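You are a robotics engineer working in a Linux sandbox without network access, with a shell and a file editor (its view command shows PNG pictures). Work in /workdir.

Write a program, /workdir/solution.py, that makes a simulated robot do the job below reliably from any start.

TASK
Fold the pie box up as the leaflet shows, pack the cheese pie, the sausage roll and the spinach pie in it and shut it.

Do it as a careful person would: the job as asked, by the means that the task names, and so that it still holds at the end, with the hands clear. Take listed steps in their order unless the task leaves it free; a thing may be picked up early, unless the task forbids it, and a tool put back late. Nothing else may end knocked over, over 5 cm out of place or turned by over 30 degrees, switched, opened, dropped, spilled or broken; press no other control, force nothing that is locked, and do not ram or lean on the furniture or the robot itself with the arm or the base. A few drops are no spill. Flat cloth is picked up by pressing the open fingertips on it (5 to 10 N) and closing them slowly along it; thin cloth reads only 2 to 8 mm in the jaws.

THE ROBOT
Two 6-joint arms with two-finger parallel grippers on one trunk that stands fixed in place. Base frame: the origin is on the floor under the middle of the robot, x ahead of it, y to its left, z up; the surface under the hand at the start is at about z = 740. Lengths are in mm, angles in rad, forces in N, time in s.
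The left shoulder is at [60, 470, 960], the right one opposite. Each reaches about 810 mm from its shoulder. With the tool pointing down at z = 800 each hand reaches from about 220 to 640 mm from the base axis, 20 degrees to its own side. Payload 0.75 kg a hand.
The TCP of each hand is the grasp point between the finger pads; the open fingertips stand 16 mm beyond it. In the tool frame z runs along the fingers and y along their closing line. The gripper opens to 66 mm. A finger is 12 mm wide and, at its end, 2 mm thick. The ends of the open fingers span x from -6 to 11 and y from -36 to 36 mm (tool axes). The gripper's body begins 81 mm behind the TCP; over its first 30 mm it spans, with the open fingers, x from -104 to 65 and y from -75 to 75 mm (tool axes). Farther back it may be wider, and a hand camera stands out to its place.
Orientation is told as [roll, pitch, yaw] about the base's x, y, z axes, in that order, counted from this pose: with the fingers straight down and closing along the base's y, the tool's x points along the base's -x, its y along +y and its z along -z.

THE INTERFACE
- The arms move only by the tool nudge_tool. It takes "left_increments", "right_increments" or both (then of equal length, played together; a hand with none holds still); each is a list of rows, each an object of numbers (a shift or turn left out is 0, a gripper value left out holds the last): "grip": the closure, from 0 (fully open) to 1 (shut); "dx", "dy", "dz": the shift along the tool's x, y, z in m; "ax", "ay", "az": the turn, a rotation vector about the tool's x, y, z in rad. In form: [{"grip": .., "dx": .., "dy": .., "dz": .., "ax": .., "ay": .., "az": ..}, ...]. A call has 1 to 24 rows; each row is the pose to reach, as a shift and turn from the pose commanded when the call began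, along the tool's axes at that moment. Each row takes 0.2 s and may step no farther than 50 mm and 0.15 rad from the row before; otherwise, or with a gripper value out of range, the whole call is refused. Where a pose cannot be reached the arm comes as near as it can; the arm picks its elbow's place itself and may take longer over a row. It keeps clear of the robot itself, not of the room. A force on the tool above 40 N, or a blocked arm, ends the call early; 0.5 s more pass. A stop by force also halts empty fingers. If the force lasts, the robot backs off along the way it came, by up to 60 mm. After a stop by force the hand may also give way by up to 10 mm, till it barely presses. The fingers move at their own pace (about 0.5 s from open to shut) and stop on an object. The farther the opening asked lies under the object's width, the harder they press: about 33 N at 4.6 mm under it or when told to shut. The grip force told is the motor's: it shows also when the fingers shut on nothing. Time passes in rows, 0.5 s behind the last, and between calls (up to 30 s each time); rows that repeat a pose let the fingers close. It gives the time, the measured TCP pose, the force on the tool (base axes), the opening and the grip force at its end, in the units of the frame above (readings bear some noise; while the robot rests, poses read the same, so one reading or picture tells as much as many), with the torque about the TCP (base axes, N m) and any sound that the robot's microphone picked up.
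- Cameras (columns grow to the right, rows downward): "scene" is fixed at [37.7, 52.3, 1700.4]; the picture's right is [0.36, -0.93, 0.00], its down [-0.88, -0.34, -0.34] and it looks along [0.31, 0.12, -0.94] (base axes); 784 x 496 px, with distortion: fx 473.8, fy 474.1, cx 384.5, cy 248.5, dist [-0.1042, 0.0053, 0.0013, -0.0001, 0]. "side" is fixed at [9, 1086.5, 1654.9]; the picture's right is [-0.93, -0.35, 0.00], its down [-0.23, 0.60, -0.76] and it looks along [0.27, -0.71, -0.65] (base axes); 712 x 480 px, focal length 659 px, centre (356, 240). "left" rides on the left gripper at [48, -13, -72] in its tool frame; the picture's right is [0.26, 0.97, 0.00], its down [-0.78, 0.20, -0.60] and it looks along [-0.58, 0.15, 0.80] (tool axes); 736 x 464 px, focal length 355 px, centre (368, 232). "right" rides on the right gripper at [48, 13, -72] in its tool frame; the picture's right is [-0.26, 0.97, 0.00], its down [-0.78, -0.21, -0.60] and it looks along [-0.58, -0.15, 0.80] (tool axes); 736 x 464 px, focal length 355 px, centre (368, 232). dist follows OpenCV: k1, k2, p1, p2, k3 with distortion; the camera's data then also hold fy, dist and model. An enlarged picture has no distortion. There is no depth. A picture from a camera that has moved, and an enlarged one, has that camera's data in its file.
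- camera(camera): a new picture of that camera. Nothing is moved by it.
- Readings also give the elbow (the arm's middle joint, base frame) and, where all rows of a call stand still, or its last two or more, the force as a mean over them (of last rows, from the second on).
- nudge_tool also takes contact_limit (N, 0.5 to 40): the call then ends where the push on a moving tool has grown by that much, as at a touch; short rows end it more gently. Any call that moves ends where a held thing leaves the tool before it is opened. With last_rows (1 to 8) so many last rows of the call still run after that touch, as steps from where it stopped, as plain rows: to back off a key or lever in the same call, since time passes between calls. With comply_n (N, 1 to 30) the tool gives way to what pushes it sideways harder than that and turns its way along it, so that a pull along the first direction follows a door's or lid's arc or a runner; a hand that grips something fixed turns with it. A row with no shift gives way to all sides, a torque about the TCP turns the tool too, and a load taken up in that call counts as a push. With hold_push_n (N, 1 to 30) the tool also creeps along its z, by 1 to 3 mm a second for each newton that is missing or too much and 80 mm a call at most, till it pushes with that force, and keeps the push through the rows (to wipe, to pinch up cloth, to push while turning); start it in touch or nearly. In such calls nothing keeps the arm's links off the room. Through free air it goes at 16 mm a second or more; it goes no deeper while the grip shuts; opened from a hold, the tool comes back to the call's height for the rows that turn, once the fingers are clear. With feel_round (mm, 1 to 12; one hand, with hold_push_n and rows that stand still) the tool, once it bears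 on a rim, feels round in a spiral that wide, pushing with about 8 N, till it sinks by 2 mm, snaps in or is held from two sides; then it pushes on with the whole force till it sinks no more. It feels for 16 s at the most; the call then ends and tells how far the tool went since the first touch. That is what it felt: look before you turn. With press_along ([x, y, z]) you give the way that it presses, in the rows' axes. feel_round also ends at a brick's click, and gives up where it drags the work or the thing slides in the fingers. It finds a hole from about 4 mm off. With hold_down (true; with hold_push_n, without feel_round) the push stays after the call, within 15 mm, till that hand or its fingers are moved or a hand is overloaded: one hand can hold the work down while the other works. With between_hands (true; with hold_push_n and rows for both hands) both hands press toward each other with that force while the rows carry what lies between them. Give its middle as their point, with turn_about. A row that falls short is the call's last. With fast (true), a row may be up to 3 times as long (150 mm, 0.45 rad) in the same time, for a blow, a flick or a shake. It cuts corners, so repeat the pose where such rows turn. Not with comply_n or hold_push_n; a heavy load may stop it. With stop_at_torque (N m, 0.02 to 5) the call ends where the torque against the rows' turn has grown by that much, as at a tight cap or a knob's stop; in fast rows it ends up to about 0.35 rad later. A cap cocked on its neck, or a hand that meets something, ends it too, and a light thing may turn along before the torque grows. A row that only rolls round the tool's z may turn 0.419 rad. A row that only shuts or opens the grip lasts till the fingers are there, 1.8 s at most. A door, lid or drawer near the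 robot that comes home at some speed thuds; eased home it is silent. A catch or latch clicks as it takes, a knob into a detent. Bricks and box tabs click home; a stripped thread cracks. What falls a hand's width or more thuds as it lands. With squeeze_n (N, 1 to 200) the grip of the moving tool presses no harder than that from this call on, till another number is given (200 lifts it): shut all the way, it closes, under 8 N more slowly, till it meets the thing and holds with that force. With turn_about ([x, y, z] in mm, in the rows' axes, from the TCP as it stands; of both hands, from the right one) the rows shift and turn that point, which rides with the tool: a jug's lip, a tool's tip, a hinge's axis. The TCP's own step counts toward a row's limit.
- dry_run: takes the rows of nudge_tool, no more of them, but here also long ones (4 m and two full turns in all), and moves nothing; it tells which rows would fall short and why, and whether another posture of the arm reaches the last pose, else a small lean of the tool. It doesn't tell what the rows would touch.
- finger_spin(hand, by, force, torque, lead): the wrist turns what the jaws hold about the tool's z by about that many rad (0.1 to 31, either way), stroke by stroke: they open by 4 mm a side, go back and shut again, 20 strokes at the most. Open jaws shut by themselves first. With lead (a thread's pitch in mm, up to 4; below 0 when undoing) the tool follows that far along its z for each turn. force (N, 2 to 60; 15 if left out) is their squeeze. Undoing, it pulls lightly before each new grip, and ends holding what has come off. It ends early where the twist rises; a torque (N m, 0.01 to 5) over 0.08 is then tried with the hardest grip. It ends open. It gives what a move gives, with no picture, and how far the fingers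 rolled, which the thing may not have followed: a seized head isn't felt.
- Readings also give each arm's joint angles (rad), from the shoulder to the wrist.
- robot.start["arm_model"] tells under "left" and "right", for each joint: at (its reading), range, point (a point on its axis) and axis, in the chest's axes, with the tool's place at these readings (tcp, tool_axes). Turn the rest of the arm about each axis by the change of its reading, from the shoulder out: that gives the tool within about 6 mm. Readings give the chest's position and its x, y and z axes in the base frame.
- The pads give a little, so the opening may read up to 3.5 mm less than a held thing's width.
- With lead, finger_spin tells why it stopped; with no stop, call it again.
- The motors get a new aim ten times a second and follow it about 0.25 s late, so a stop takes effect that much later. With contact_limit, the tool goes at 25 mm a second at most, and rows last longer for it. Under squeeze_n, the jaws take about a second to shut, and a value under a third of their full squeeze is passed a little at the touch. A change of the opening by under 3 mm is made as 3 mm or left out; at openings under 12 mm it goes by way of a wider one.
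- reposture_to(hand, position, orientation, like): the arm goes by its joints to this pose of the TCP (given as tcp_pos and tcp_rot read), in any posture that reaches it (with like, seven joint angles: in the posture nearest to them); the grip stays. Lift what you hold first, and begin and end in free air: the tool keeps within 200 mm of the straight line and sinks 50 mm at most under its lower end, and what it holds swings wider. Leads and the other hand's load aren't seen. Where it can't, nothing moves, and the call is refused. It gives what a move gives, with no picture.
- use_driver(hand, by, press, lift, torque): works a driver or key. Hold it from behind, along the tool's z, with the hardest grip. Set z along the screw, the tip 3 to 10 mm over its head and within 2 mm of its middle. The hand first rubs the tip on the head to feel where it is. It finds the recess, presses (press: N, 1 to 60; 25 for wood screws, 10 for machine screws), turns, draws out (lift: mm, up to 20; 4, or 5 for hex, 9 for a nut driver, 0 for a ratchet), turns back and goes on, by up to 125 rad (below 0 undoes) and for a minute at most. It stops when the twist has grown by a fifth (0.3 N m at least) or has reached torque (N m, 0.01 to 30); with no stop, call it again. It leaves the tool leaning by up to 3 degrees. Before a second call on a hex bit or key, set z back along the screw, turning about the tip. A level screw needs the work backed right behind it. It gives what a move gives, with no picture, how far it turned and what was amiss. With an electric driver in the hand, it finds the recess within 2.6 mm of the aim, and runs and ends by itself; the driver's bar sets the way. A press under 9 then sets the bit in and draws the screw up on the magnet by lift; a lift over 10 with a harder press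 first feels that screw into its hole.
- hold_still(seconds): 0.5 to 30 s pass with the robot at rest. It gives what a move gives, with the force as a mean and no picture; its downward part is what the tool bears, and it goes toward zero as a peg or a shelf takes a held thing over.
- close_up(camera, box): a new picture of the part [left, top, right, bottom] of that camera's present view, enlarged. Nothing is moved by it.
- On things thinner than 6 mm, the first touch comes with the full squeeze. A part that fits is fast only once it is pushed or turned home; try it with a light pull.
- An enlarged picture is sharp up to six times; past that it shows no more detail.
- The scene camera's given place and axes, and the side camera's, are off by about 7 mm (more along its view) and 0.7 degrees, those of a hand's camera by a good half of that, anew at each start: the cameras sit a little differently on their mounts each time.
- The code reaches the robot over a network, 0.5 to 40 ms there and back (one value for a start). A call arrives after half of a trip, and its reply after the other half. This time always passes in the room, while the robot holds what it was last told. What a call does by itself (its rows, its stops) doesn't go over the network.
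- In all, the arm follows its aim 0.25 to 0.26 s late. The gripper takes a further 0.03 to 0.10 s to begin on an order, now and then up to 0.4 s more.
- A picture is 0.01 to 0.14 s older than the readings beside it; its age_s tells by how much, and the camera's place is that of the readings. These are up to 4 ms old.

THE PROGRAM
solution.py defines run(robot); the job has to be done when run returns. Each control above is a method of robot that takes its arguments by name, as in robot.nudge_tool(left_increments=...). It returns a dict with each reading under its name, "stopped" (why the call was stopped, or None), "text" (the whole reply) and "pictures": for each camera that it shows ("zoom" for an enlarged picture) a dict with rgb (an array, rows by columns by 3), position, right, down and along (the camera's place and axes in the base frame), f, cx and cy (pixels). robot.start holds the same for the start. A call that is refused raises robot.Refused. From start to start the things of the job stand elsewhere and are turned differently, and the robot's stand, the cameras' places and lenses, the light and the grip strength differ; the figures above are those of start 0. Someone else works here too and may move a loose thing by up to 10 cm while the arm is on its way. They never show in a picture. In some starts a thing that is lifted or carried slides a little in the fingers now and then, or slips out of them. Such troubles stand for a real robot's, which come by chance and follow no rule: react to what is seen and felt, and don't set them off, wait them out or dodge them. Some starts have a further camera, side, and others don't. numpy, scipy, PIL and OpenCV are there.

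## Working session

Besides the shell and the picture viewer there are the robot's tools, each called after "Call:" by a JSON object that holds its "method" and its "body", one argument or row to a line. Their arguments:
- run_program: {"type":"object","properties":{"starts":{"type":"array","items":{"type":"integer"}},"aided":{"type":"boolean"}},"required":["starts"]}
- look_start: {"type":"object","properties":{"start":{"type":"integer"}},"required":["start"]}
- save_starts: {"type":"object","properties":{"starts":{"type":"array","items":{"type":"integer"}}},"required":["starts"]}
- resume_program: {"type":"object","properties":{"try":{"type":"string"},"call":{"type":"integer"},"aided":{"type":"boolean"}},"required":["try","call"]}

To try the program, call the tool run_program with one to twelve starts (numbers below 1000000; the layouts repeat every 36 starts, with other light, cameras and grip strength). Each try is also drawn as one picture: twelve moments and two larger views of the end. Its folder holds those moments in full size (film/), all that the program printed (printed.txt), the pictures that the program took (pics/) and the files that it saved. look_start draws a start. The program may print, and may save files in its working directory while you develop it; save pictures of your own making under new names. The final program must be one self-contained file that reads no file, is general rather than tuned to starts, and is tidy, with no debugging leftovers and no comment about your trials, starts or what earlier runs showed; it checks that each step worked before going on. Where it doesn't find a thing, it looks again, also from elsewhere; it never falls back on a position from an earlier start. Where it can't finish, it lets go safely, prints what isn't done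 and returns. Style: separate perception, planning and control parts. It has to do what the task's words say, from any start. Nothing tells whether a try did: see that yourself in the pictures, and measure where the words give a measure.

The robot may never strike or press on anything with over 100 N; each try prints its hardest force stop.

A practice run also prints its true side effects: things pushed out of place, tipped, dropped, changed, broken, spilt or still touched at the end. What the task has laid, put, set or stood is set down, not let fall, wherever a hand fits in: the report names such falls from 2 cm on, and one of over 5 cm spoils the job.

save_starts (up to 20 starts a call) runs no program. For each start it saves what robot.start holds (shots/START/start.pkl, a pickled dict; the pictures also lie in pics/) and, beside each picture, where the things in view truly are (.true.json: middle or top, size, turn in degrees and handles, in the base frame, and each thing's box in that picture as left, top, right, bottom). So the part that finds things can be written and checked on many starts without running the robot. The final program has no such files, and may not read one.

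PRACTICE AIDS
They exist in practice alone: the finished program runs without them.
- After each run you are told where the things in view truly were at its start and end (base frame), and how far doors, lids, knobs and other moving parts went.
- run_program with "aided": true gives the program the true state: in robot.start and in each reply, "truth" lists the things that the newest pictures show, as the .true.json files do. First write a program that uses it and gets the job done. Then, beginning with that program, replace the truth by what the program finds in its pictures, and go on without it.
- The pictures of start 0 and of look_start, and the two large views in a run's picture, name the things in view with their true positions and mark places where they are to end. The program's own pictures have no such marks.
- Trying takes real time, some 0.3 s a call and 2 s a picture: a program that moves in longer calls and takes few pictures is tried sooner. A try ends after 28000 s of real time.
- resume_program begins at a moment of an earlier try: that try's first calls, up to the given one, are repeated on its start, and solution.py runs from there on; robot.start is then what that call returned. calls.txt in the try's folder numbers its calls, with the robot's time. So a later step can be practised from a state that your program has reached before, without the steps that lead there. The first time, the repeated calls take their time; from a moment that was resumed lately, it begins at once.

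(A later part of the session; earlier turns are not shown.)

```bash
cd /workdir && cat src/c_arm.py src/d_space.py; sed -n 55,140p src/a_geo.py
```

```text
JOINTS = [0, 1, 3, 4, 5, 6]
WRIST = 200.0
TIP = vec(2, 0, 16)
COMPLIANCE = 0.001 / vec(76, 265, 227, 57, 100, 12)
SAG = vec(0, -2.2, -3.2, -0.6, -1, 0), vec(0, 32, 37.5, 90, 42, 103)
FRICTION = vec(3.3, 1.8, 6.8, 2.4, 2.9, 5), vec(0, 15.5, 0, 0, 0, 0)


def bounded_step(J, error, allowed):
    """The damped least-squares step; where allowed is 1 or -1, a joint is at a limit and may go only that way."""
    best = np.inf, None
    for free in product(*[(1, 0) if way else (1,) for way in allowed]):
        moving = J * free
        step = np.linalg.solve(moving.T @ moving + 0.3 * np.eye(6), moving.T @ error)
        if np.all(step * allowed >= 0):
            if all(free):
                return step
            best = min(best, (norm(J @ step - error), step), key=lambda pair: pair[0])
    return best[1]


class Arm:
    """Kinematics of one arm. Joint angles are readings, poses are where the tool truly is."""

    def __init__(self, name, start):
        model = start["arm_model"][name]
        chest = Pose(start["chest position"], nearest_rotation(np.array(start["chest axes"]).T))
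        self.name = name
        self.zero = np.array(model["at"])[JOINTS]
        self.limits = np.array(model["range"])[JOINTS]
        self.points = chest(np.array(model["point"])[JOINTS])
        self.axes = np.array([chest.R @ unit(a) for a in np.array(model["axis"])[JOINTS]])
        self.tool = chest @ Pose(model["tcp"], nearest_rotation(np.array(model["tool_axes"]).T))
        self.shoulder = self.points[1]
        self.side = np.sign(self.shoulder[1])
        self.offsets = np.zeros(6)
        self.stand = Pose()
        self.mount = Pose()
        self.q = self.zero.copy()
        self.home = self.posture(Pose((330, self.side * 450, 1030), FINGERS_DOWN))

    def gate(self, over):
        """The posture, high up, from which the wrist is turned over or back."""
        return np.r_[self.home[:3], -1.2 * self.side, -0.3 if over else 0.3, 0.6 * self.side]

    def chain(self, q):
        """The nominal tool pose with the joints' axes and points."""
        R, t = np.eye(3), np.zeros(3)
        axes, points = np.empty((6, 3)), np.empty((6, 3))
        for i in range(6):
            axes[i], points[i] = R @ self.axes[i], R @ self.points[i] + t
            R = R @ turn(self.axes[i] * (q[i] - self.zero[i]))
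            t = points[i] - R @ self.points[i]
        return Pose(t, R) @ self.tool, axes, points

    def nominal(self, q):
        return self.chain(q)[0]

    def pose(self, q=None):
        return self.stand @ self.nominal((self.q if q is None else q) + self.offsets)

    def refined(self, q, place):
        """The coarse joint readings made to agree with the finer reading of the tool's place."""
        pose, axes, points = self.chain(q)
        J = np.cross(axes, pose.p - points).T
        return q + J.T @ np.linalg.solve(J @ J.T + 3000 * np.eye(3), place - pose.p)

    def loaded(self, q, force, tip=TIP):
        """The posture to aim at so that the tip, held back at q, pushes with that force."""
        pose, axes, points = self.chain(q)
        return q + COMPLIANCE * (np.cross(axes, pose(tip) - points) @ force)

    def lag(self, q, way):
        """How far the joints come to rest from their command, by weight and by friction against the way they went."""
        pose, axes, points = self.chain(q)
        lever = np.zeros(6)
        for place, weight, joints in ((points[2], 0.3, 2), (points[4], 0.3, 3), (pose((-15, 0, -110)), 1.0, 6)):
            lever[:joints] -= weight * np.cross(axes, place - points)[:joints, 2] / 1000
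        return (SAG[0] + SAG[1] * lever - way * (FRICTION[0] + FRICTION[1] * np.abs(lever))) / 1000

    def comfort(self, q):
        """The joints' limits, less stretched postures and those near which the wrist would turn over."""
        low, high = self.limits.T + vec(0.06, -0.06)[:, None]
        low[2] = 0.55
        if q[4] > 0:
            low[3], high[3], low[4] = -2.3, 2.3, 0.25
        else:
            high[4] = -0.25
        return low, high

    def ease(self, q):
        """About how far the hand can still go, in mm, before a joint meets one of those limits."""
        low, high = self.comfort(q)
        return float(np.min(np.minimum(q - low, high - q) * (500, 500, 250, 150, 200, 150)))

    def solve(self, pose, seed, tip=TIP, slack=0.01):
        """Joint readings that bring the tip to its place in the pose, or None.

        Joint limits and stretched or singular postures are kept off; for that the tool may turn by slack.
        """
        goal = self.stand.inverse() @ pose
        low, high = self.comfort(seed) + self.offsets
        place, q = goal(tip), np.clip(seed + self.offsets, low, high)
        for _ in range(40):
            now, axes, points = self.chain(q)
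            error = np.r_[place - now(tip), 20 * turn_vector(goal.R @ now.R.T)]
            J = np.vstack([np.cross(axes, now(tip) - points).T, 20 * axes.T])
            step = bounded_step(J, error, 1.0 * (q <= low) - (q >= high))
            if np.abs(step).max() < 2e-4:
                break
            q = np.clip(q + step * min(1.0, 0.4 / np.abs(step).max()), low, high)
        return q - self.offsets if norm(error[:3]) < 1.5 and norm(error[3:]) < 20 * slack else None

    def posture(self, pose, tip=TIP, slack=0.01, over=False):
        """The same without a posture to start from; with over, the wrist is turned over."""
        wrist = pose.p - WRIST * pose.R[:, 2] - self.shoulder
        if norm(wrist) > 600 + 200 * slack:
            return None
        q = vec(np.arctan2(wrist[1], wrist[0]) * self.axes[0, 2], 0.3, 1.5, 0, 1.2, 0)
        if over:
            q[3:5] = -2.2 * self.side, -1.2
        now = self.nominal(q)
        tilted = turn(np.cross(now.R[:, 2], pose.R[:, 2])) @ now.R
        roll = turn_vector(tilted.T @ pose.R)[2] * np.sign(self.axes[5] @ self.tool.R[:, 2])
        for guess in [roll] + [roll - np.sign(roll) * 2 * np.pi] * int(abs(roll) > 2):
            q[5] = guess
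            found = self.solve(pose, q, tip, slack)
            if found is not None:
                return found
        return None


OPEN = 66.0
LENS = vec(48, 0, -72)
PAST_FINGERS = unit((-0.27, 0, 0.96))
OTHER = {"left": "right", "right": "left"}
ROOM = {"table": block(170, 900, -900, 900, 700, TABLE, 3000), "deck": block(-400, 184, -800, 800, 760, 838, 25),
        "left arm's stand": block(-40, 130, 385, 555, 838, 1040, 200),
        "right arm's stand": block(-40, 130, -555, -385, 838, 1040, 200)}
FOREARM = block(-32, 32, -32, 32, -20, 320, 40)


@lru_cache(None)
def gripper_parts(width):
    """The parts of the gripper in its tool frame."""
    parts = {}
    for name, s in (("plus", 1), ("minus", -1)):
        def cut(x0, x1, y0, y1, back):
            return (x0, x1, *sorted((s * (width / 2 + y0), s * (width / 2 + y1))), TIP[2] - back)

        parts[name + " finger"] = frustum(cut(-24, 21, 4.5, 28, 53), cut(-4.5, 8.5, 0, 2, 0), 12)
        parts[name + " knuckle"] = frustum(cut(-36, 27, 0, 32, 92), cut(-24, 21, 0, 28, 53))
    for name, (x0, x1, y, near, far) in {"rail": (-40, 26, 75, 92, 118), "camera": (26, 62, 25, 84, 112),
                                         "housing": (-117, -30, 23, 108, 158), "wrist": (-32, 32, 32, 118, 230)}.items():
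        parts[name] = block(x0, x1, -y, y, TIP[2] - far, TIP[2] - near, 25)
    return parts


def arm_parts(arm, q, width):
    pose = arm.pose(q)
    parts = {name: part.placed(pose) for name, part in gripper_parts(round(width)).items()}
    joints = arm.chain(q)[2]
    wrist = pose.p - WRIST * pose.R[:, 2]
    z = unit(joints[3] - wrist)
    x = unit(np.cross(z, UP))
    parts["forearm"] = FOREARM.placed(Pose(wrist, np.stack([x, np.cross(z, x), z], 1)))
    return parts


def tool_pose(point, lean, tilt, spin, tip=TIP):
    """The pose that puts a fingertip at the point, the tool's top tilted toward the azimuth lean (all in degrees).

    With no spin, the finger on the tool's +y side is the lower one.
    """
    outward = vec(np.cos(rad(lean)), np.sin(rad(lean)), 0)
    z = -outward * np.sin(rad(tilt)) - UP * np.cos(rad(tilt))
    y = outward * np.cos(rad(tilt)) - UP * np.sin(rad(tilt))
    R = np.stack([np.cross(y, z), y, z], 1) @ turn((0, 0, rad(spin)))
    return Pose(point - R @ tip, R)


class Space:
    """What stands around one arm, to tell how clear of it a posture is."""

    def __init__(self, arm, things, box=None):
        self.arm = arm
        solids = {**ROOM, **things}
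        for name, frame in (box.frames() if box else {}).items():
            if frame(PANELS[name].corners)[:, 2].max() > TABLE + 5:
                solids[name] = PANELS[name].solid.placed(frame)
        self.solids = Solids(solids)

    def nearest(self, q, width, touch=()):
        """The least gap with its part and thing. The fingers may meet what is named in touch."""
        parts = Solids(arm_parts(self.arm, q, width))
        gaps = parts.gaps(self.solids)
        for j, name in enumerate(self.solids.names):
            if name in touch:
                gaps[[part.endswith("finger") for part in parts.names], j] = 99
            elif name.startswith("other"):
                gaps[:, j] -= 10
        i, j = np.unravel_index(gaps.argmin(), gaps.shape)
        return float(gaps[i, j]), parts.names[i], self.solids.names[j]

    def gap(self, q, width, touch=()):
        return self.nearest(q, width, touch)[0]

    def stride(self, a, b):
        """Roughly how far any part of the hand goes from one posture to the other."""
        return norm((b - a) * (550, 550, 400, 170, 230, 120))

    def route(self, start, goal, width, margin=25):
        """Postures to swing through from start to goal, or None."""
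        ends = [(q, min(self.gap(q, width) - 2, margin)) for q in (start, goal)]
        least = min([margin] + [gap + 10 for _, gap in ends])
        nodes, known = [start, goal], {}

        def clear(a, b):
            count = 1 + int(self.stride(a, b) / 18)
            for i in sorted(range(1, count), key=lambda i: -(i & -i)):
                q = a + (b - a) * i / count
                if self.gap(q, width) < min([margin] + [gap + 0.15 * self.stride(q, end) for end, gap in ends]):
                    return False
            return True

        for batch in self.waypoints(start, goal):
            nodes += [q for q in batch if q is not None and self.gap(q, width) > least]
            cost = np.array([[self.stride(a, b) + 60 for b in nodes] for a in nodes])
            while True:
                for (i, j), free in known.items():
                    cost[i, j] = cost[j, i] = cost[i, j] * free
                lengths, before = dijkstra(cost, indices=0, return_predecessors=True)
                if not np.isfinite(lengths[1]):
                    break
                path = [1]
                while path[0] != 0:
                    path.insert(0, before[path[0]])
                for i, j in zip(path, path[1:]):
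                    if (i, j) not in known:
                        known[i, j] = known[j, i] = clear(nodes[i], nodes[j])
                    if not known[i, j]:
                        break
                else:
                    return [nodes[i] for i in path[1:]]
        return None

    def waypoints(self, start, goal):
        """Ever more postures that a route may go by."""
        arm = self.arm
        yield []
        batch = [arm.home if start[4] > 0 else arm.gate(True)]
        for q in (start, goal):
            pose = arm.pose(q)
            back, inward = -pose.R[:, 2], unit((arm.shoulder - pose.p) * (1, 1, 0))
            for shift in (50 * back, 110 * back, 60 * UP, 130 * UP, 200 * UP + 50 * inward, 290 * UP + 110 * inward,
                          110 * back + 110 * UP, 200 * back + 30 * UP, 130 * UP + 150 * arm.side * vec(0, 1, 0)):
                batch.append(arm.solve(pose + shift, q, slack=0.5))
        yield batch
        chance = np.random.default_rng(0)
        for spread in (0.12, 0.25):
            steps = chance.normal(0, spread, (2, 15, 6)) * (1, 1, 1, 1.5, 1.5, 2) - vec(0, spread, 0, 0, 0, 0)
            yield [np.clip(q + step, *arm.comfort(q)) for q, some in zip((start, goal), steps) for step in some]
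        self.R = np.eye(3) if R is None else R

    def __call__(self, points):
        return np.asarray(points, float) @ self.R.T + self.p

    def __matmul__(self, other):
        return Pose(self(other.p), self.R @ other.R)

    def __add__(self, shift):
        return Pose(self.p + shift, self.R)

    def inverse(self):
        return Pose(-self.R.T @ self.p, self.R.T)

    def toward(self, other, share):
        w = turn_vector(other.R @ self.R.T)
        return Pose(self.p + share * (other.p - self.p), turn(share * w) @ self.R)

    def gap(self, other):
        return norm(other.p - self.p), norm(turn_vector(other.R @ self.R.T))


def small_pose(x):
    return Pose(x[:3], turn(x[3:]))


def on_table(x, y, yaw):
    return Pose((x, y, TABLE), turn((0, 0, yaw)))



class Solid:
    """A convex solid: its bounding planes (outward normals and offsets) and points along its edges."""

    PLANES = 12

    def __init__(self, normals, offsets, points):
        index = np.minimum(np.arange(self.PLANES), len(offsets) - 1)
        lengths = np.linalg.norm(np.array(normals, float), axis=1)
        self.normals, self.offsets = (np.array(normals) / lengths[:, None])[index], (offsets / lengths)[index]
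        self.points = np.array(points, float)

    def placed(self, pose):
        solid = copy(self)
        solid.normals = self.normals @ pose.R.T
        solid.offsets, solid.points = self.offsets + solid.normals @ pose.p, pose(self.points)
        return solid


def frustum(lower, upper, spacing=20):
    """The solid between two level rectangles, each given as (x0, x1, y0, y1, z)."""
    slope = (np.array(upper[:4], float) - lower[:4]) / (upper[4] - lower[4])
    normals, offsets = [-UP, UP], [-lower[4], upper[4]]
    for i, (axis, sign) in enumerate(((0, -1), (0, 1), (1, -1), (1, 1))):
        normals.append(sign * (np.eye(3)[axis] - slope[i] * UP))
        offsets.append(sign * (lower[i] - slope[i] * lower[4]))
    ends = [np.array([(x0, y0, z), (x1, y0, z), (x1, y1, z), (x0, y1, z)], float) for x0, x1, y0, y1, z in (lower, upper)]
    edges = [(a, b) for end in ends for a, b in zip(end, np.roll(end, 1, 0))] + list(zip(*ends))
    points = [np.linspace(a, b, 2 + int(norm(b - a) / spacing)) for a, b in edges]
    return Solid(normals, offsets, np.unique(np.vstack(points), axis=0))


def block(x0, x1, y0, y1, z0, z1, spacing=20):
    return frustum((x0, x1, y0, y1, z0), (x0, x1, y0, y1, z1), spacing)


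class Solids:
    """Named solids, stacked so that all their distances from others are found at once."""

    def __init__(self, solids):
        self.names = list(solids)
        self.normals = np.vstack([s.normals for s in solids.values()]).astype(np.float32)
        self.offsets = np.concatenate([s.offsets for s in solids.values()]).astype(np.float32)
        self.points = np.vstack([s.points for s in solids.values()]).astype(np.float32)
        self.starts = np.cumsum([0] + [len(s.points) for s in solids.values()])[:-1]

    def reach(self, other):
        outside = (self.normals @ other.points.T - self.offsets[:, None]).reshape(len(self.names), Solid.PLANES, -1)
        return np.minimum.reduceat(outside.max(1), other.starts, axis=1)

    def gaps(self, other):
        """The distance of each solid here from each solid there, on the low side; below zero where they overlap."""
        return np.minimum(self.reach(other), other.reach(self).T)
```

View /workdir/runs/081_start25/film.png

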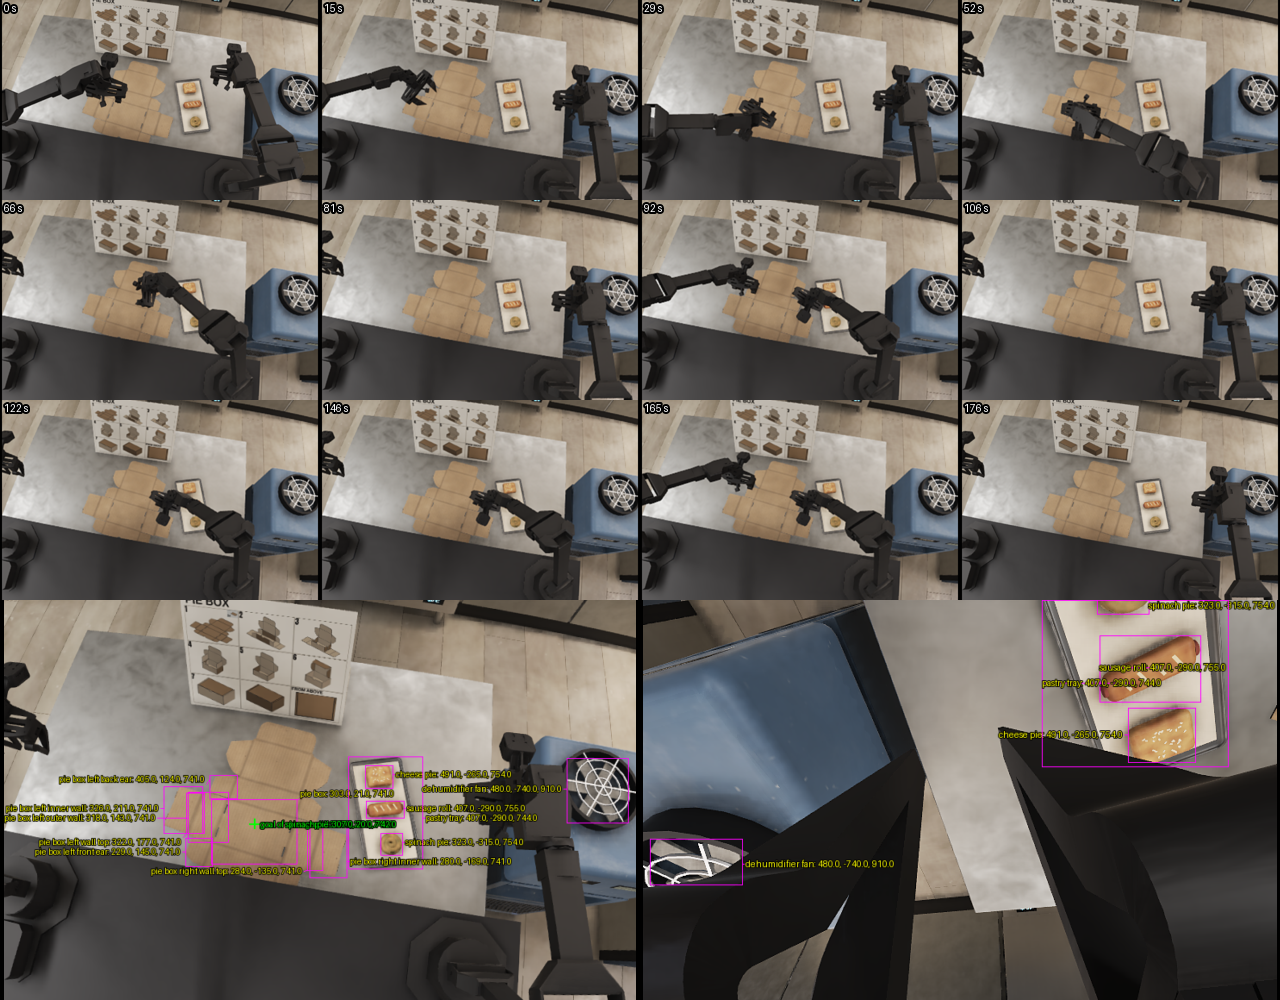

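View /workdir/runs/081_start27/film.png

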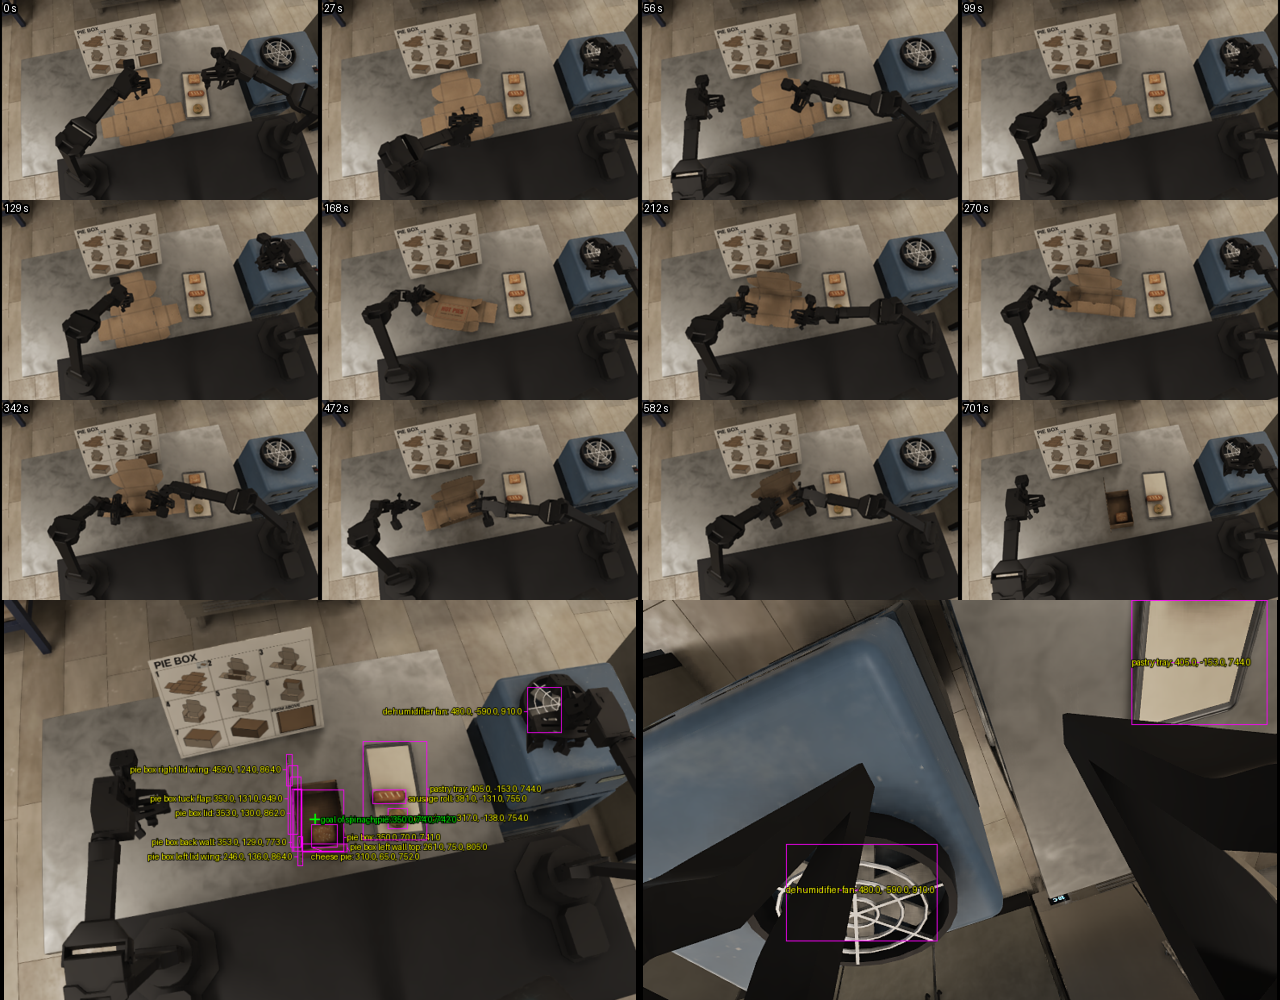

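```bash
cd /workdir && cat src/g_find.py | sed -n 1,135p; cat src/g2_eyes.py
```

```text
TRAY_SIZE = vec(140, 280)
LEAFLET_WIDTH = 420
LEAFLET_LEAN = rad(24)
SEARCHED = vec(170, -600), vec(720, 400)


def find_leaflet(view):
    """The middle of the leaflet's foot: the nearest long straight line across the back of the table."""
    low, high, grid = vec(530, -400), vec(820, 650), 2.0
    light = view.from_above(view.light, low, high, TABLE, grid)
    open_table = cv2.erode(np.uint8(view.from_above(view.vote, low, high, TABLE, grid) < -0.7), np.ones((5, 5)))
    along, across = (np.abs(cv2.Sobel(light, -1, *order)) / 8 for order in ((0, 1), (1, 0)))
    line = cv2.dilate(np.clip((along - 2 * across) / 0.025, 0, 1).astype(np.float32), np.ones((3, 1))) * open_table
    supports = {}
    for slope in np.tan(rad(np.arange(-12, 12.1, 0.5))):
        shear = vec(1, 0, 0, slope, 1, -slope * line.shape[1] / 2).reshape(2, 3)
        sheared = cv2.warpAffine(line, shear, line.shape[::-1], flags=cv2.INTER_LINEAR | cv2.WARP_INVERSE_MAP)
        supports[slope] = cv2.blur(sheared, (int(LEAFLET_WIDTH / grid), 1), borderType=cv2.BORDER_CONSTANT)
    slope = max(supports, key=lambda slope: np.sum(supports[slope].max(1) ** 4))
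    strong = np.nonzero(supports[slope].max(1) > 0.5)[0]
    if not len(strong):
        return None
    row, column = strong[0] + 1, supports[slope][strong[0]:strong[0] + 8].sum(0).argmax()
    return on_table(*(low + grid * vec(row + slope * (column - line.shape[1] / 2), column)), -np.arctan(slope))


def rounded(length, width, radius):
    """The outline of a rectangle with round corners."""
    angles = rad(np.arange(7.5, 360, 15))
    directions = np.c_[np.cos(angles), np.sin(angles)]
    return np.sign(directions) * (vec(length, width) / 2 - radius) + radius * directions


def best_match(layer, low, grid, inner, outer, weights, yaws):
    """The score and the pose at which a pattern, with a weight within inner and one out to outer, suits a layer best."""
    half, best = int(np.linalg.norm(outer, axis=1).max() / grid) + 1, (-np.inf, None)
    padded = cv2.copyMakeBorder(layer.astype(np.float32), *[half] * 4, cv2.BORDER_CONSTANT)
    for yaw in rad(yaws):
        pattern = np.zeros((2 * half + 1, 2 * half + 1), np.float32)
        for outline, weight in zip((outer, inner), weights[::-1]):
            corners = (outline @ turn((0, 0, yaw))[:2, :2].T)[:, ::-1] / grid + half
            cv2.fillConvexPoly(pattern, np.int32(corners * 16), weight, shift=4)
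        scores = cv2.matchTemplate(padded, pattern / np.abs(pattern).sum(), cv2.TM_CCORR)
        if scores.max() > best[0]:
            best = scores.max(), on_table(*(low + grid * np.array(np.unravel_index(scores.argmax(), scores.shape))), yaw)
    return best


def find_tray(view):
    """The tray's pose, by its dark rim."""
    grid = 3.0
    light = view.from_above(view.light, *SEARCHED, TABLE + 7, grid)
    rim = np.clip(cv2.morphologyEx(light, cv2.MORPH_BLACKHAT, np.ones((7, 7))) / 0.2, 0, 1)
    score, pose = best_match(rim, SEARCHED[0], grid, rounded(*(TRAY_SIZE - 18), 2), rounded(*(TRAY_SIZE - 2), 6), (0, 1),
                             np.arange(0, 180, 2))
    return pose if score > 0.45 else None


class Pastry:
    """A kind of pastry: its length, width and height, and the radius of its corners."""

    def __init__(self, length, width, height, radius):
        self.length, self.width, self.height, self.radius = length, width, height, radius
        self.round = length == width
        rings = [(self.outline(-inset), z) for inset, z in ((2, 4), (0, 8), (0, height - 3), (5, height + 3))]
        self.points = np.vstack([np.c_[ring, np.full(len(ring), z)] for ring, z in rings])
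        self.solid = block(-length / 2, length / 2, -width / 2, width / 2, 0, height + 4, 15)

    def outline(self, margin=0):
        return rounded(self.length + 2 * margin, self.width + 2 * margin, self.radius + margin)


PASTRIES = {"cheese pie": Pastry(64, 54, 21, 9), "spinach pie": Pastry(54, 54, 20, 27), "sausage roll": Pastry(87, 33, 22, 14)}


def crust(view, box):
    """From 1 where the view shows pastry to -1 where it doesn't; 0 where an arm or the box is in the way."""
    warmth = cv2.morphologyEx(cv2.GaussianBlur(view.baked, (0, 0), 0.6 / view.scale), cv2.MORPH_CLOSE, view.disc(6))
    eye, screens = view.pose.p, []
    for name, frame in box.frames().items():
        outside = frame.inverse()(eye)[2] < 0
        if name in ("lid", "tuck") or "wing" in name or outside and name.split()[-1] in ("front", "back", "outer"):
            screens.append(frame(PANELS[name].corners))
    level = 1.0 + 0.6 * cv2.dilate(view.mask(outlines(box)), view.disc(6))
    votes = np.clip((warmth - level) / 0.25, -1, 1) * (1 - view.hidden) * (1 - view.mask(screens))
    return np.pad(votes[4:-4, 4:-4], 4)


def find_pastries(view, world, names):
    """The poses of those named pastries that the view shows, leaving aside the ones that are packed."""
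    low, grid = SEARCHED[0], 2.5
    packed = [(world.box.pose @ pose)(PASTRIES[name].points) for name, pose in world.packed.items()]
    layer = view.from_above(crust(view, world.box) * (1 - view.mask(packed)), *SEARCHED, TABLE + 14, grid)
    x, y = low[:, None, None] + grid * np.indices(layer.shape)
    layer[world.leaflet.inverse()(np.dstack([x, y, np.full(x.shape, TABLE)]))[..., 0] > 0] = -1
    if layer.max() < 0.5:
        return {}
    rows, columns = np.nonzero(layer > 0.5)
    first = np.maximum([rows.min() - 12, columns.min() - 12], 0)
    layer, low = layer[first[0]:rows.max() + 12, first[1]:columns.max() + 12].copy(), low + grid * first
    found = {}
    while len(found) < len(names):
        matches = {name: best_match(layer, low, grid, kind.outline(), kind.outline(9), (1, -1),
                                    [0] if kind.round else np.arange(0, 180, 6))
                   for name, kind in PASTRIES.items() if name in names and name not in found}
        name = max(matches, key=lambda name: matches[name][0])
        score, pose = matches[name]
        if score < 0.45:
            break
        found[name] = pose
        corners = (pose(np.c_[PASTRIES[name].outline(2), np.zeros(24)])[:, :2] - low)[:, ::-1] / grid
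        cv2.fillConvexPoly(layer, np.int32(corners * 16), -1, shift=4)
    return found


def fit_pastries(view, box, poses):
    """The poses near the given ones at which the view shows those pastries; what it doesn't show there is left out."""
    votes = view.shrunk(crust(view, box))

    def moved(x):
        return {name: pose @ Pose((dx, dy, 0), turn((0, 0, spin / 30)))
                for (name, pose), (dx, dy, spin) in zip(poses.items(), x.reshape(-1, 3))}

    def score(x):
        return view.cover([pose(PASTRIES[name].points) for name, pose in moved(x).items()], votes) - 0.1 * x @ x

    def shown(shape):
        return view.cover([shape], votes) > 0.3 * max(view.cover([shape], np.ones_like(votes)), 1000)

    x = np.zeros(3 * len(poses))
    for step in (8, 4, 2, 1, 0.5):
        x = climb(score, x, dict.fromkeys(range(len(x)), step))
    return {name: pose for name, pose in moved(x).items() if shown(pose(PASTRIES[name].points))}


def camera_pose(picture):
    return Pose(picture["position"], nearest_rotation(np.array([picture[key] for key in ("right", "down", "along")]).T))


class Eyes:
    """Takes the pictures and finds the things in them."""

    def __init__(self, motion, world):
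        self.motion, self.arms, self.world = motion, motion.arms, world
        self.pictures = dict(motion.robot.start["pictures"])
        for name in ("scene",) + HANDS:
            if name not in self.pictures:
                self.pictures[name] = motion.robot.camera(camera=name)["pictures"][name]
        self.scene = camera_pose(self.pictures["scene"])

    def enlarged(self, camera, box=None):
        height, width = self.pictures[camera]["rgb"].shape[:2]
        reply = self.motion.robot.close_up(camera=camera, box=[int(edge) for edge in box or (0, 0, width, height)])
        return reply["pictures"]["zoom"]

    def view(self, picture, pose, focus, slack):
        return View(picture, pose, focus, slack, self.world.leaflet.p[0] + 15 if self.world.leaflet else 2000)

    def overhead(self, focus, margin=40, slack=0.7):
        """The scene camera's view of some points."""
        picture = self.pictures["scene"]
        local = self.scene.inverse()(focus)
        pixels = local[:, :2] / local[:, 2:] * picture["f"] + (picture["cx"], picture["cy"])
        size = np.array(picture["rgb"].shape[1::-1])
        low, high = pixels.min(0), pixels.max(0)
        half = size / 2 * min(1.0, np.max((high - low + 2 * margin * picture["f"] / local[:, 2].mean()) / size))
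        middle = np.clip((low + high) / 2, half, size - half)
        return self.view(self.enlarged("scene", [*(middle - half), *(middle + half)]), self.scene, focus, slack)

    def lens(self, hand, picture):
        """Where a picture says that a hand's camera sits on the tool."""
        return self.arms[hand].nominal(self.arms[hand].q).inverse() @ camera_pose(picture)

    def from_hand(self, hand, focus, slack=1.5):
        arm, picture = self.arms[hand], self.enlarged(hand)
        view = self.view(picture, arm.pose() @ self.lens(hand, picture) @ arm.mount, focus, slack)
        view.lens = self.lens(hand, picture)
        return view

    def faces(self, hand, point):
        """Whether a point is near and before a hand's camera."""
        local = self.arms[hand].pose().inverse()(point) - LENS
        return norm(local) < 380 and unit(local) @ vec(-0.58, 0, 0.81) > 0.6

    def table(self, hand=None):
        """A view of the whole table, by the scene camera or a hand's, which need not be calibrated yet."""
        corners = np.array([(x, y, TABLE) for x in (200, 720) for y in (-450, 550)])
        return self.from_hand(hand, corners, 25) if hand else self.overhead(corners, slack=12)

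    def box(self, guesses, pose_doubt, doubts, pivot):
        """The best fit of the box, starting from each guess at it."""
        focus = np.vstack(outlines(guesses[0]))
        views = [self.overhead(focus, 25 + 1.5 * pose_doubt[0])]
        views += [self.from_hand(hand, focus) for hand in HANDS if self.faces(hand, guesses[0].pose((0, 0, 30)))]
        fits = [Fit(views, box, pose_doubt, doubts, pivot).solve() for box in guesses]
        return max(fits, key=lambda fit: fit.cover(fit.x))

    def sight_blank(self, hand, box):
        """What a hand's camera makes of the flat blank, for calibrating; None if it isn't seen well."""
        view = self.from_hand(hand, np.vstack(outlines(box)), 0)
        fit = Fit([view], box, floating(25, 5), {}).solve()
        if fit.agreement < 0.75 or fit.matched < 50:
            return None
        return self.arms[hand].q.copy(), view.lens, Sighting(fit, 0.9)
```

```bash
cd /workdir && cat fk dev/fake2.py; cat dev/hook.py; cat dev/state.py; cat dev/ed.py
```

```text
#!/bin/bash
# fk N... : offline kinematic runs on two cores
export OMP_NUM_THREADS=1; a=(); b=(); i=0; for n in "$@"; do if ((i++%2)); then b+=($n); else a+=($n); fi; done
python3 dev/fake2.py ${a[@]} > /tmp/fa.txt 2>&1 & sleep 1; python3 dev/fake2.py ${b[@]} > /tmp/fb.txt 2>&1; wait; cat /tmp/fa.txt /tmp/fb.txt | cut -c1-${W:-260}
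# kinematic stand-in, beliefs taken as true: python3 dev/fake2.py 0 1 2 ...
import sys,os,pickle,json,glob,time,subprocess
subprocess.run(['/workdir/mk','final','out=/tmp/sol.py']); exec(open('/tmp/sol.py').read())
np.set_printoptions(precision=1,suppress=True)
class Fake:
    class Refused(Exception): pass
    def __init__(s,st):
        s.st=st; s.A={h:Arm(h,st) for h in HANDS}; s.q={h:s.A[h].home.copy() for h in HANDS}; s.w={h:66 for h in HANDS}; s.t=0; s.F={h:np.zeros(3) for h in HANDS}; s.obj=0
        [setattr(a,'comfort',lambda q,a=a:a.limits.T) for a in s.A.values()]; s.cmd={h:s.A[h].nominal(s.q[h]-s.A[h].lag(s.q[h],0)) for h in HANDS}; s.start={**st,**s.rep()}; s.start['pictures']=st['pictures']
    def rep(s,text=''):
        r={'time_s':s.t,'stopped':None,'text':text+' click'*(s.w['left']<1 and s.w['right']<1)}
        for h in HANDS: r.update({h+'_joint angles':np.insert(s.q[h],2,0).tolist(),h+'_tcp_pos':s.A[h].nominal(s.q[h]).p,h+'_width':s.w[h],h+'_contact_force':s.F[h],h+'_finger_force':0})
        return r
    def to(s,h,P):
        q=s.A[h].solve(P,s.q[h],slack=.02)
        if q is None: return h+' hand out of reach'
        q=q+s.A[h].lag(q,0); s.cmd[h]=P
        A=s.A[h]; tip=min((vec(2,y*s.w[h]/2,16) for y in(-1,1)),key=lambda t:A.nominal(q)(t)[2]); p=A.nominal(q)(tip); s.F[h]=np.zeros(3)
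        if p[2]<TABLE+1:
            an=A.nominal(s.q[h])(tip); an[2]=TABLE+1; C=np.stack([A.nominal(A.loaded(q,e,tip))(tip)-p for e in np.eye(3)],1)
            for _ in range(60):
                F=np.linalg.solve(C,an-p)
                if norm(F[:2])<=1.3*F[2]: break
                an[:2]-=0.7*unit(F[:2])
            q=A.loaded(q,F,tip); s.F[h]=F
        s.q[h]=q; return ''
    def nudge_tool(s,hold_push_n=None,**k):
        t=''
        for h in HANDS:
            c=s.cmd[h]
            for r in k.get(h+'_increments',[]):
                t+=s.to(h,c@Pose([1000*r[x] for x in('dx','dy','dz')],turn([r[x] for x in('ax','ay','az')]))); s.w[h]=66*(1-r['grip']) if 'grip' in r else s.w[h]
            if hold_push_n and h+'_increments' in k:
                P=s.A[h].nominal(s.q[h]); z=min(P((2,y*s.w[h]/2,16))[2] for y in(-1,1))
                if z<TABLE+22: s.to(h,s.cmd[h]+vec(0,0,TABLE+2-z))
        s.t+=0.5+0.2*len(k.get('left_increments') or k['right_increments']); return s.rep(t)
    def reposture_to(s,hand,position,orientation,like=None): s.t+=.7; s.q[hand]=np.array(like)[JOINTS]; return s.rep(s.to(hand,Pose(position,Rotation.from_euler('xyz',orientation).as_matrix()@FINGERS_DOWN)))
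    def hold_still(s,seconds): s.t+=seconds; return s.rep()
import traceback
Eyes.table=lambda s:None
class J(Job):
    TRIES=2
    def survey(s):
        w=s.world; w.box,w.tray,w.leaflet,pies=s.lay; w.pastries=dict(pies); reach=np.vstack(outlines(s.box)); w.near_edge=reach[:,0].min()
        w.leaflet=w.leaflet@Pose((max(0,w.leaflet.inverse()(reach)[:,0].max()+4),0,0)); s.surveyed=True; s.o=[]; w.table_end=on_table(0,TRAY.placed(w.tray).points[:,1].min(),0)
        for h in HANDS:
            n=len(list(s.planner.viewpoints(h)))
            if n<5: s.o.append('views %s %d'%(h,n))
    def perceive(s,g,*a): box=g[0]; return box.but({'back':79}) if box.angles['back']==84 else box
    def find_pastry(s,n): return s.box.pose.inverse()@s.world.pastries[n]
    def spot(s,h,poses): return poses
    def feel(s,*a): pass
    def find_food(s,v): pass
    def turn_to(s,hand,point,azimuth,elevation):
        if s.planner.viewpoint(hand,s.box.pose(point),deg(s.box.yaw)+azimuth,elevation) is None: s.o.append('no views %s'%(point,))
        super().turn_to(hand,point,azimuth,elevation)
    def attempt(s,name,step,creases):
        t=time.time()
        def g():
            try: step()
            except Exception as e: s.o.append('\n   !! %s: %s %s\n  '%(name,e,'<'.join(f.name for f in traceback.extract_tb(e.__traceback__)[:0:-1]))); raise
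        b=s.box; super().attempt(name,g,creases)
        if b is None or not close_to(b.pose,s.box.pose,3,1): f=s.holds.get('left') or s.holds.get('right'); p=f.flat if f else s.box.pose; s.o.append('%s(%d,%d,%d)'%(''.join(w[0] for w in name.split() if w!='the'),*p.p[:2],round(deg(Box(p).yaw))))
        if time.time()-t>6: s.o.append('[%.0fs]'%(time.time()-t))
def synth(n):
    r=np.random.default_rng(n); U=r.uniform
    while True:
        b=Box(on_table(U(295,402),U(230,325) if n%2 else U(15,230),rad(U(-130,-55)))); x,y=b.pose.p[:2]
        t=on_table(U(350,515),y-U(330,440),U(-3.14,3.14)); l=on_table(x+U(280,345),y+U(-70,70),rad(U(-3,3)))
        g=Solids({'t':TRAY.placed(t)}).gaps(Solids({k:v.placed(b.pose) for k,v in bulk({}).items()})).min()
        if (g>0 or n%3==0 and (np.abs(t.inverse()(b.pose(RIM))[:,:2])-TRAY_SIZE/2).max(1).min()>-45) and TRAY.placed(t).points[:,0].min()>x-150 and TRAY.placed(t).points[:,0].max()<l.p[0]-10: break
    return b,t,l,{k:t@Pose((0,d,0)) for k,d in (('cheese pie',-88),('sausage roll',0),('spinach pie',88))}
def layout(n):
    if n>=100: return synth(n)
    t=json.load(open(glob.glob('/workdir/shots/%d/pics/*scene.true.json'%n)[0])); t=t if isinstance(t,list) else t.get('things',t); o={x['name']:x for x in t}
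    P=lambda k:on_table(*o[k]['centre'][:2],rad(o[k]['yaw'])); tr=json.load(open('/workdir/dev/trays.json'))[n]; lf=json.load(open('/workdir/dev/leaflets.json'))[n]
    return Box(P('pie box')),on_table(*tr[:2],rad(tr[2])),on_table(*lf[:2],rad(lf[2])),{k:P(k) for k in PASTRIES}
print_=print
if __name__=='__main__':
  for n in map(int,sys.argv[1:]):
    print=lambda *a:None
    j=J(Fake(pickle.load(open('/workdir/shots/%d/start.pkl'%(n%20),'rb')))); j.lay=layout(n); t=time.time(); j.run()
    if os.environ.get('R'):
        for a in ({'lid':0,'tuck':64,'left wing':80},{'lid':48,'tuck':64},{'lid':75,'tuck':98}): j.world.box=Box(j.box.pose+vec(-20,0,0),{**j.angles,**a}); j.run()
    print_(n,'y%.0f ty%.0f'%(j.lay[0].pose.p[1],TRAY.placed(j.lay[1]).points[:,1].max()),*(j.o if os.environ.get('V') else [x for x in j.o if '!!' in x or '[' in x or 'views' in x]),'t%.0f cpu%.0f'%(j.hands.reply['time_s'],time.time()-t),flush=True)

# ---------------------------------------------------------------- dev hook
import pickle, time, os, traceback
np.set_printoptions(precision=1, suppress=True, linewidth=200)
_LOG=open('log.txt','w')
def log(*a):
    _LOG.write(' '.join(str(x) for x in a)+'\n'); _LOG.flush()
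TN={'front wall':'front','back wall':'back','lid':'lid','tuck flap':'tuck'}
for _s in('left','right'): TN.update({_s+' front ear':_s+' front ear',_s+' back ear':_s+' back ear',_s+' outer wall':_s+' outer',_s+' wall top':_s+' top',_s+' inner wall':_s+' inner',_s+' lid wing':_s+' wing'})
SH={n:{'front':'FW','back':'BW','lid':'LID','tuck':'TK'}.get(n) or ''.join(w[0] for w in n.split()).upper() for n in PANELS}
class T: box=None; ang={}; mid={}; pies={}; n=0; looks=[]; pics=[]; mute=set(); cpu=0
def fv(v): return '[%s]'%' '.join('%.0f'%x for x in v)
def note_truth(r):
    pts={}
    for t in r.get('truth') or []:
        n=t['name']
        if n=='pie box': T.box=on_table(*t['centre'][:2],rad(t['yaw'])); T.tilt=t['tilt']; pts['floor']=t['centre']
        elif n[8:] in TN and n.startswith('pie box'): T.ang[TN[n[8:]]]=t['now']; pts[TN[n[8:]]]=t['centre']
        elif n in PASTRIES or n=='pastry tray': T.pies[n]=t
    if 'floor' in pts and T.tilt>1:
        F=own_frames(T.ang); k=[n for n in pts if n in('floor','front','back','lid','tuck','left outer','right outer','left wing','right wing')]
        mid=lambda n:(PANELS[n].corners.min(0)+PANELS[n].corners.max(0))/2
        A=np.array([F[n](mid(n)) for n in k]); B=np.array([pts[n] for n in k],float)
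        if len(k)>3:
            R=Rotation.align_vectors(B-B.mean(0),A-A.mean(0))[0].as_matrix(); T.box=Pose(np.array(pts['floor'])-R@UP,R)
def tbox(): return Box(T.box,T.ang)
def st(b,thr=3.5):
    tl=deg(np.arccos(min(1,b.pose.R[2,2])))
    return 'box(%.0f,%.0f,%.0f)%s '%(*b.pose.p[:2],deg(b.yaw),' z%.0f tilt%.0f'%(b.pose.p[2]-TABLE,tl) if tl>1 else '')+' '.join('%s=%.0f'%(SH[n],a) for n,a in b.angles.items() if abs(a)>thr and not(n in T.mute and abs(a-90)<4))
def pies():
    return ' '.join('%s%s/%d/%d'%(k[:2],fv(T.box.inverse()(t['centre'])),(t['yaw']-deg(Box(T.box).yaw)+90)%180-90,t['tilt']) for k,t in T.pies.items() if k in PASTRIES and norm(T.box.inverse()(t['centre']))<130)
class Proxy:
    def __init__(s,r): s.r=r; s.start=r.start; s.Refused=r.Refused; note_truth(r.start)
    def __getattr__(s,n):
        def f(**k):
            r=getattr(s.r,n)(**k); T.n+=1; note_truth(r); s.job.trace(n,k,r); return r
        return f
_View=View.__init__
def _view(s,picture,pose,focus,slack,far):
    _View(s,picture,pose,focus,slack,far); s.meta=dict(far=far,n=T.n,p=pose.p,R=pose.R,focus=np.array(focus),slack=slack,f=picture['f'],cx=picture['cx'],cy=picture['cy']); T.pics.append(s.meta)
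View.__init__=_view
_eb=Eyes.box
def _s(s,*a): T.fit=_eb(s,*a); return T.fit
Eyes.box=_s
raw=lambda b:(b.pose.p,b.pose.R,dict(b.angles))
class Dev(Job):
    TRIES=2
    def __init__(s,robot):
        p=Proxy(robot); p.job=s; s.trace=lambda *a:None; super().__init__(p); del s.trace; s.last=''
    def trace(s,n,k,r):
        if n not in('nudge_tool','reposture_to','hold_still'): return
        snd=[l[:110] for l in r['text'].split('\n') if any(x in l for x in('sound','heard','out of reach'))]
        now=st(tbox()) if T.box else ''
        if T.box and T.ang.get('back',0)<10 and 'pastry tray' in T.pies: t=T.pies['pastry tray']; now+=' tray%s/%d/%d'%(fv(t['centre']),t['yaw'],t['tilt'])
        pk=getattr(s,'step','').startswith('pack') and T.pies.get(s.step[9:]) if 'right_increments' in k else None
        if pk:
            a=s.hands.arms['right']; tp=a.pose(np.array(r['right_joint angles'])[JOINTS]); log('    #%d pk w%.0f F%s in tool %s z%.0f yaw%.0f tilt%.0f'%(T.n,r['right_width'],fv(r['right_contact_force']),fv(tp.inverse()(pk['centre'])),pk['centre'][2]-TABLE,pk['yaw'],pk['tilt']),fv(T.box.inverse()(tp(TIP))),pies())
        if now!=s.last or snd or r['stopped']:
            o=[]
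            for h in HANDS:
                if h+'_increments' in k:
                    a=s.hands.arms[h]; q=np.array(r[h+'_joint angles'])[JOINTS]; B=T.box or s.box.pose
                    o.append('%s%s w%.0f F%s'%(h[0],fv(B.inverse()(a.pose(q)(TIP))),r[h+'_width'],fv(B.R.T@r[h+'_contact_force'])))
            log('    #%d t%.0f'%(T.n,r['time_s']),*o,now,(r['stopped'] or '')[:90],*snd); s.last=now
    def perceive(s,guesses,pose_doubt,doubts,pivot):
        box=guesses[0]; T.pics=[]; t=time.process_time(); err=None
        if TRUTH:
            fit=s.eyes.box(guesses,pose_doubt,doubts,pivot); b=fit.box; ag='ag%.2f/%d'%(fit.agreement,fit.matched)
        else:
            ag=''
            try: b=super().perceive(guesses,pose_doubt,doubts,pivot); ag="ag%.2f/%d"%(T.fit.agreement,T.fit.matched)
            except Trouble as e: b=box; err=e
        if T.box:
            tb=tbox(); d=tb.pose.inverse()@b.pose; e=['%s%+.0f'%(SH[n],b.angles[n]-a) for n,a in tb.angles.items() if abs(b.angles[n]-a)>4]
            log('  look #%d v%d %s %.1fs d%s r%s'%(T.n,len(T.pics),ag,time.process_time()-t,fv(d.p),fv(deg(turn_vector(d.R)))),*e,'LOST' if err else '')
        else: log('  look #%d'%T.n,st(b),'LOST' if err else '')
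        T.looks.append(dict(pics=list(T.pics),prior=raw(box),pose_doubt=pose_doubt,doubts=doubts,pivot=pivot,truth=raw(tbox()) if T.box else None,step=s.step,got=raw(b),pies=dict(T.pies),arms={h:(a.pose().p,a.pose().R,s.hands.width(h)) for h,a in s.hands.arms.items()},holds=list(s.holds),q={h:a.q.copy() for h,a in s.hands.arms.items()}))
        if err: raise err
        return tbox() if TRUTH else b
    def spot(s,hand,poses):
        r=super().spot(hand,poses); o=[]
        for name in poses:
            t=T.pies.get(name); p=r.get(name)
            if t and p:
                inb=in_box(s.box.pose.inverse()@p); A,B=(s.box.pose,T.box) if inb else (Pose(),Pose())
                o.append('%s %s %+.0f'%(name[:2],fv((A.inverse()(p.p)-B.inverse()(t['centre']))[:2]),0 if name[1]=='p' else (deg(Box(p).yaw)-t['yaw']+90)%180-90))
            else: o.append(name[:2]+' unseen')
        log('  spot #%d'%T.n,*o); return r
    def inspect_packing(s,hand,name,place):
        super().inspect_packing(hand,name,place); log('  packed',pies() if T.box else '')
    def attempt(s,name,step,creases):
        s.step=name; log('== %s  #%d t%.0f cpu%.0f'%(name,T.n,s.hands.reply['time_s'],time.process_time()),st(tbox()) if T.box else '',pies() if T.box else '')
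        if STOP and name.startswith(STOP): raise StopIteration
        def g():
            try: step()
            except Exception as e: log('!! %s: %s'%(name,e),'<'.join(f.name for f in traceback.extract_tb(e.__traceback__)[:0:-1])); raise
        super().attempt(name,g,creases)
        T.mute|={n for n in PANELS if any(n.startswith(x) and 'wing' not in n for x in s.locked)}
        if name.startswith('find'):
            for h,a in s.hands.arms.items(): log('  cal',h,deg(a.offsets),a.mount.p,a.stand(a.shoulder)-a.shoulder)
            if T.box and s.box: d=T.box.inverse()@s.box.pose; log('  blank err',d.p,deg(turn_vector(d.R)),'leaflet',s.world.leaflet.p,'tray',s.world.tray and s.world.tray.p,list(s.world.pastries))
        s.states=getattr(s,'states',{}); h=s.hands
        s.states[T.n]=pickle.dumps(pack_state((s.world,s.holds,dict(s.tabs),s.surveyed,s.eyes.scene,h.aim,h.goal,h.way,h.sure,{k:(a.offsets,a.mount,a.stand) for k,a in h.arms.items()})))
        pickle.dump(dict(looks=T.looks,states=s.states),open('rec.pkl','wb'))
def pack_state(x):
    if isinstance(x,dict): return {k:pack_state(v) for k,v in x.items()}
    if isinstance(x,(tuple,list)): return type(x)(pack_state(v) for v in x)
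    if isinstance(x,(Pose,Box,World,Hold)): return {'__c':type(x).__name__,**pack_state(vars(x))}
    return x
def unpack_state(x):
    if isinstance(x,dict):
        d={k:unpack_state(v) for k,v in x.items() if k!='__c'}
        if '__c' not in x: return d
        o=object.__new__(globals()[x['__c']]); o.__dict__.update(d); return o
    return type(x)(unpack_state(v) for v in x) if isinstance(x,(tuple,list)) else x
def run(robot):
    j=Dev(robot)
    if STATE:
        h=j.hands; w,j.holds,tabs,j.surveyed,j.eyes.scene,h.aim,h.goal,h.way,h.sure,cal=unpack_state(pickle.loads(STATE[1])); j.world.__dict__.update(vars(w)); T.n=STATE[0]; j.tabs.update(tabs if isinstance(tabs,dict) else dict.fromkeys(tabs,2))
        for k,a in h.arms.items(): a.offsets,a.mount,a.stand=cal[k]
        T.ang=dict(j.angles); j.eyes.table(); j.step='resume'
    try: j.run()
    except StopIteration: pass
    log('END t%.0f cpu%.0f'%(j.hands.reply['time_s'],time.process_time()),st(tbox()) if T.box else '',pies() if T.box else '')
# offline job from a recorded state: j=job_at('73:3',32)
import sys
exec(open('/workdir/dev/fake2.py').read().split("if __name__")[0])
_h=open('/workdir/dev/hook.py').read(); exec(_h[_h.index('def unpack_state'):_h.index('def run(robot)')])
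def job_at(spec,n):
    r,s=spec.split(':'); d='/workdir/runs/%03d_start%s'%(int(r),s); S=pickle.load(open(d+'/rec.pkl','rb'))['states']
    j=J(Fake(pickle.load(open('/workdir/shots/%d/start.pkl'%(int(s)%36%20),'rb')))); h=j.hands
    w,j.holds,tabs,j.surveyed,j.eyes.scene,_,_,_,_,cal=unpack_state(pickle.loads(S[n])); j.world.__dict__.update(vars(w)); j.tabs.update(tabs); j.o=[]
    for k,a in h.arms.items(): a.offsets,a.mount,a.stand=cal[k]
    return j
# tiny editor: from ed import *; sub(file, old, new)
import glob
def path(f): return glob.glob('/workdir/src/%s*.py'%f)[0] if '/' not in f else f
def sub(f,old,new,count=1):
    p=path(f); s=open(p).read(); assert s.count(old)>=1,('missing',f,old[:60]); assert count!=1 or s.count(old)==1,('many',f,old[:60]); open(p,'w').write(s.replace(old,new))
def cut(f,start,end,new):
    "replace from start up to (not including) end"
    p=path(f); s=open(p).read(); assert s.count(start)==1,('start',f,start,s.count(start)); i=s.index(start); j=s.index(end,i+1) if end else len(s); open(p,'w').write(s[:i]+new+s[j:])
```

Call:
{"method": "save_starts", "body": {
  "starts": [20,21,22,23,24,25,26,27,28,29,30,31]
}}

```text
shots/20: start.pkl, pics/000_scene.true.json, pics/000_right.true.json, pics/000_left.true.json, pics/000_side.true.json
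shots/21: start.pkl, pics/000_scene.true.json, pics/000_right.true.json, pics/000_left.true.json, pics/000_side.true.json
shots/22: start.pkl, pics/000_scene.true.json, pics/000_right.true.json, pics/000_left.true.json, pics/000_side.true.json
shots/23: start.pkl, pics/000_scene.true.json, pics/000_right.true.json, pics/000_left.true.json, pics/000_side.true.json
shots/24: start.pkl, pics/000_scene.true.json, pics/000_right.true.json, pics/000_left.true.json, pics/000_side.true.json
shots/25: start.pkl, pics/000_scene.true.json, pics/000_right.true.json, pics/000_left.true.json, pics/000_side.true.json
shots/26: start.pkl, pics/000_scene.true.json, pics/000_right.true.json, pics/000_left.true.json, pics/000_side.true.json
shots/27: start.pkl, pics/000_scene.true.json, pics/000_right.true.json, pics/000_left.true.json, pics/000_side.true.json
shots/28: start.pkl, pics/000_scene.true.json, pics/000_right.true.json, pics/000_left.true.json, pics/000_side.true.json
shots/29: start.pkl, pics/000_scene.true.json, pics/000_right.true.json, pics/000_left.true.json, pics/000_side.true.json
shots/30: start.pkl, pics/000_scene.true.json, pics/000_right.true.json, pics/000_left.true.json, pics/000_side.true.json
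shots/31: start.pkl, pics/000_scene.true.json, pics/000_right.true.json, pics/000_left.true.json, pics/000_side.true.json
```

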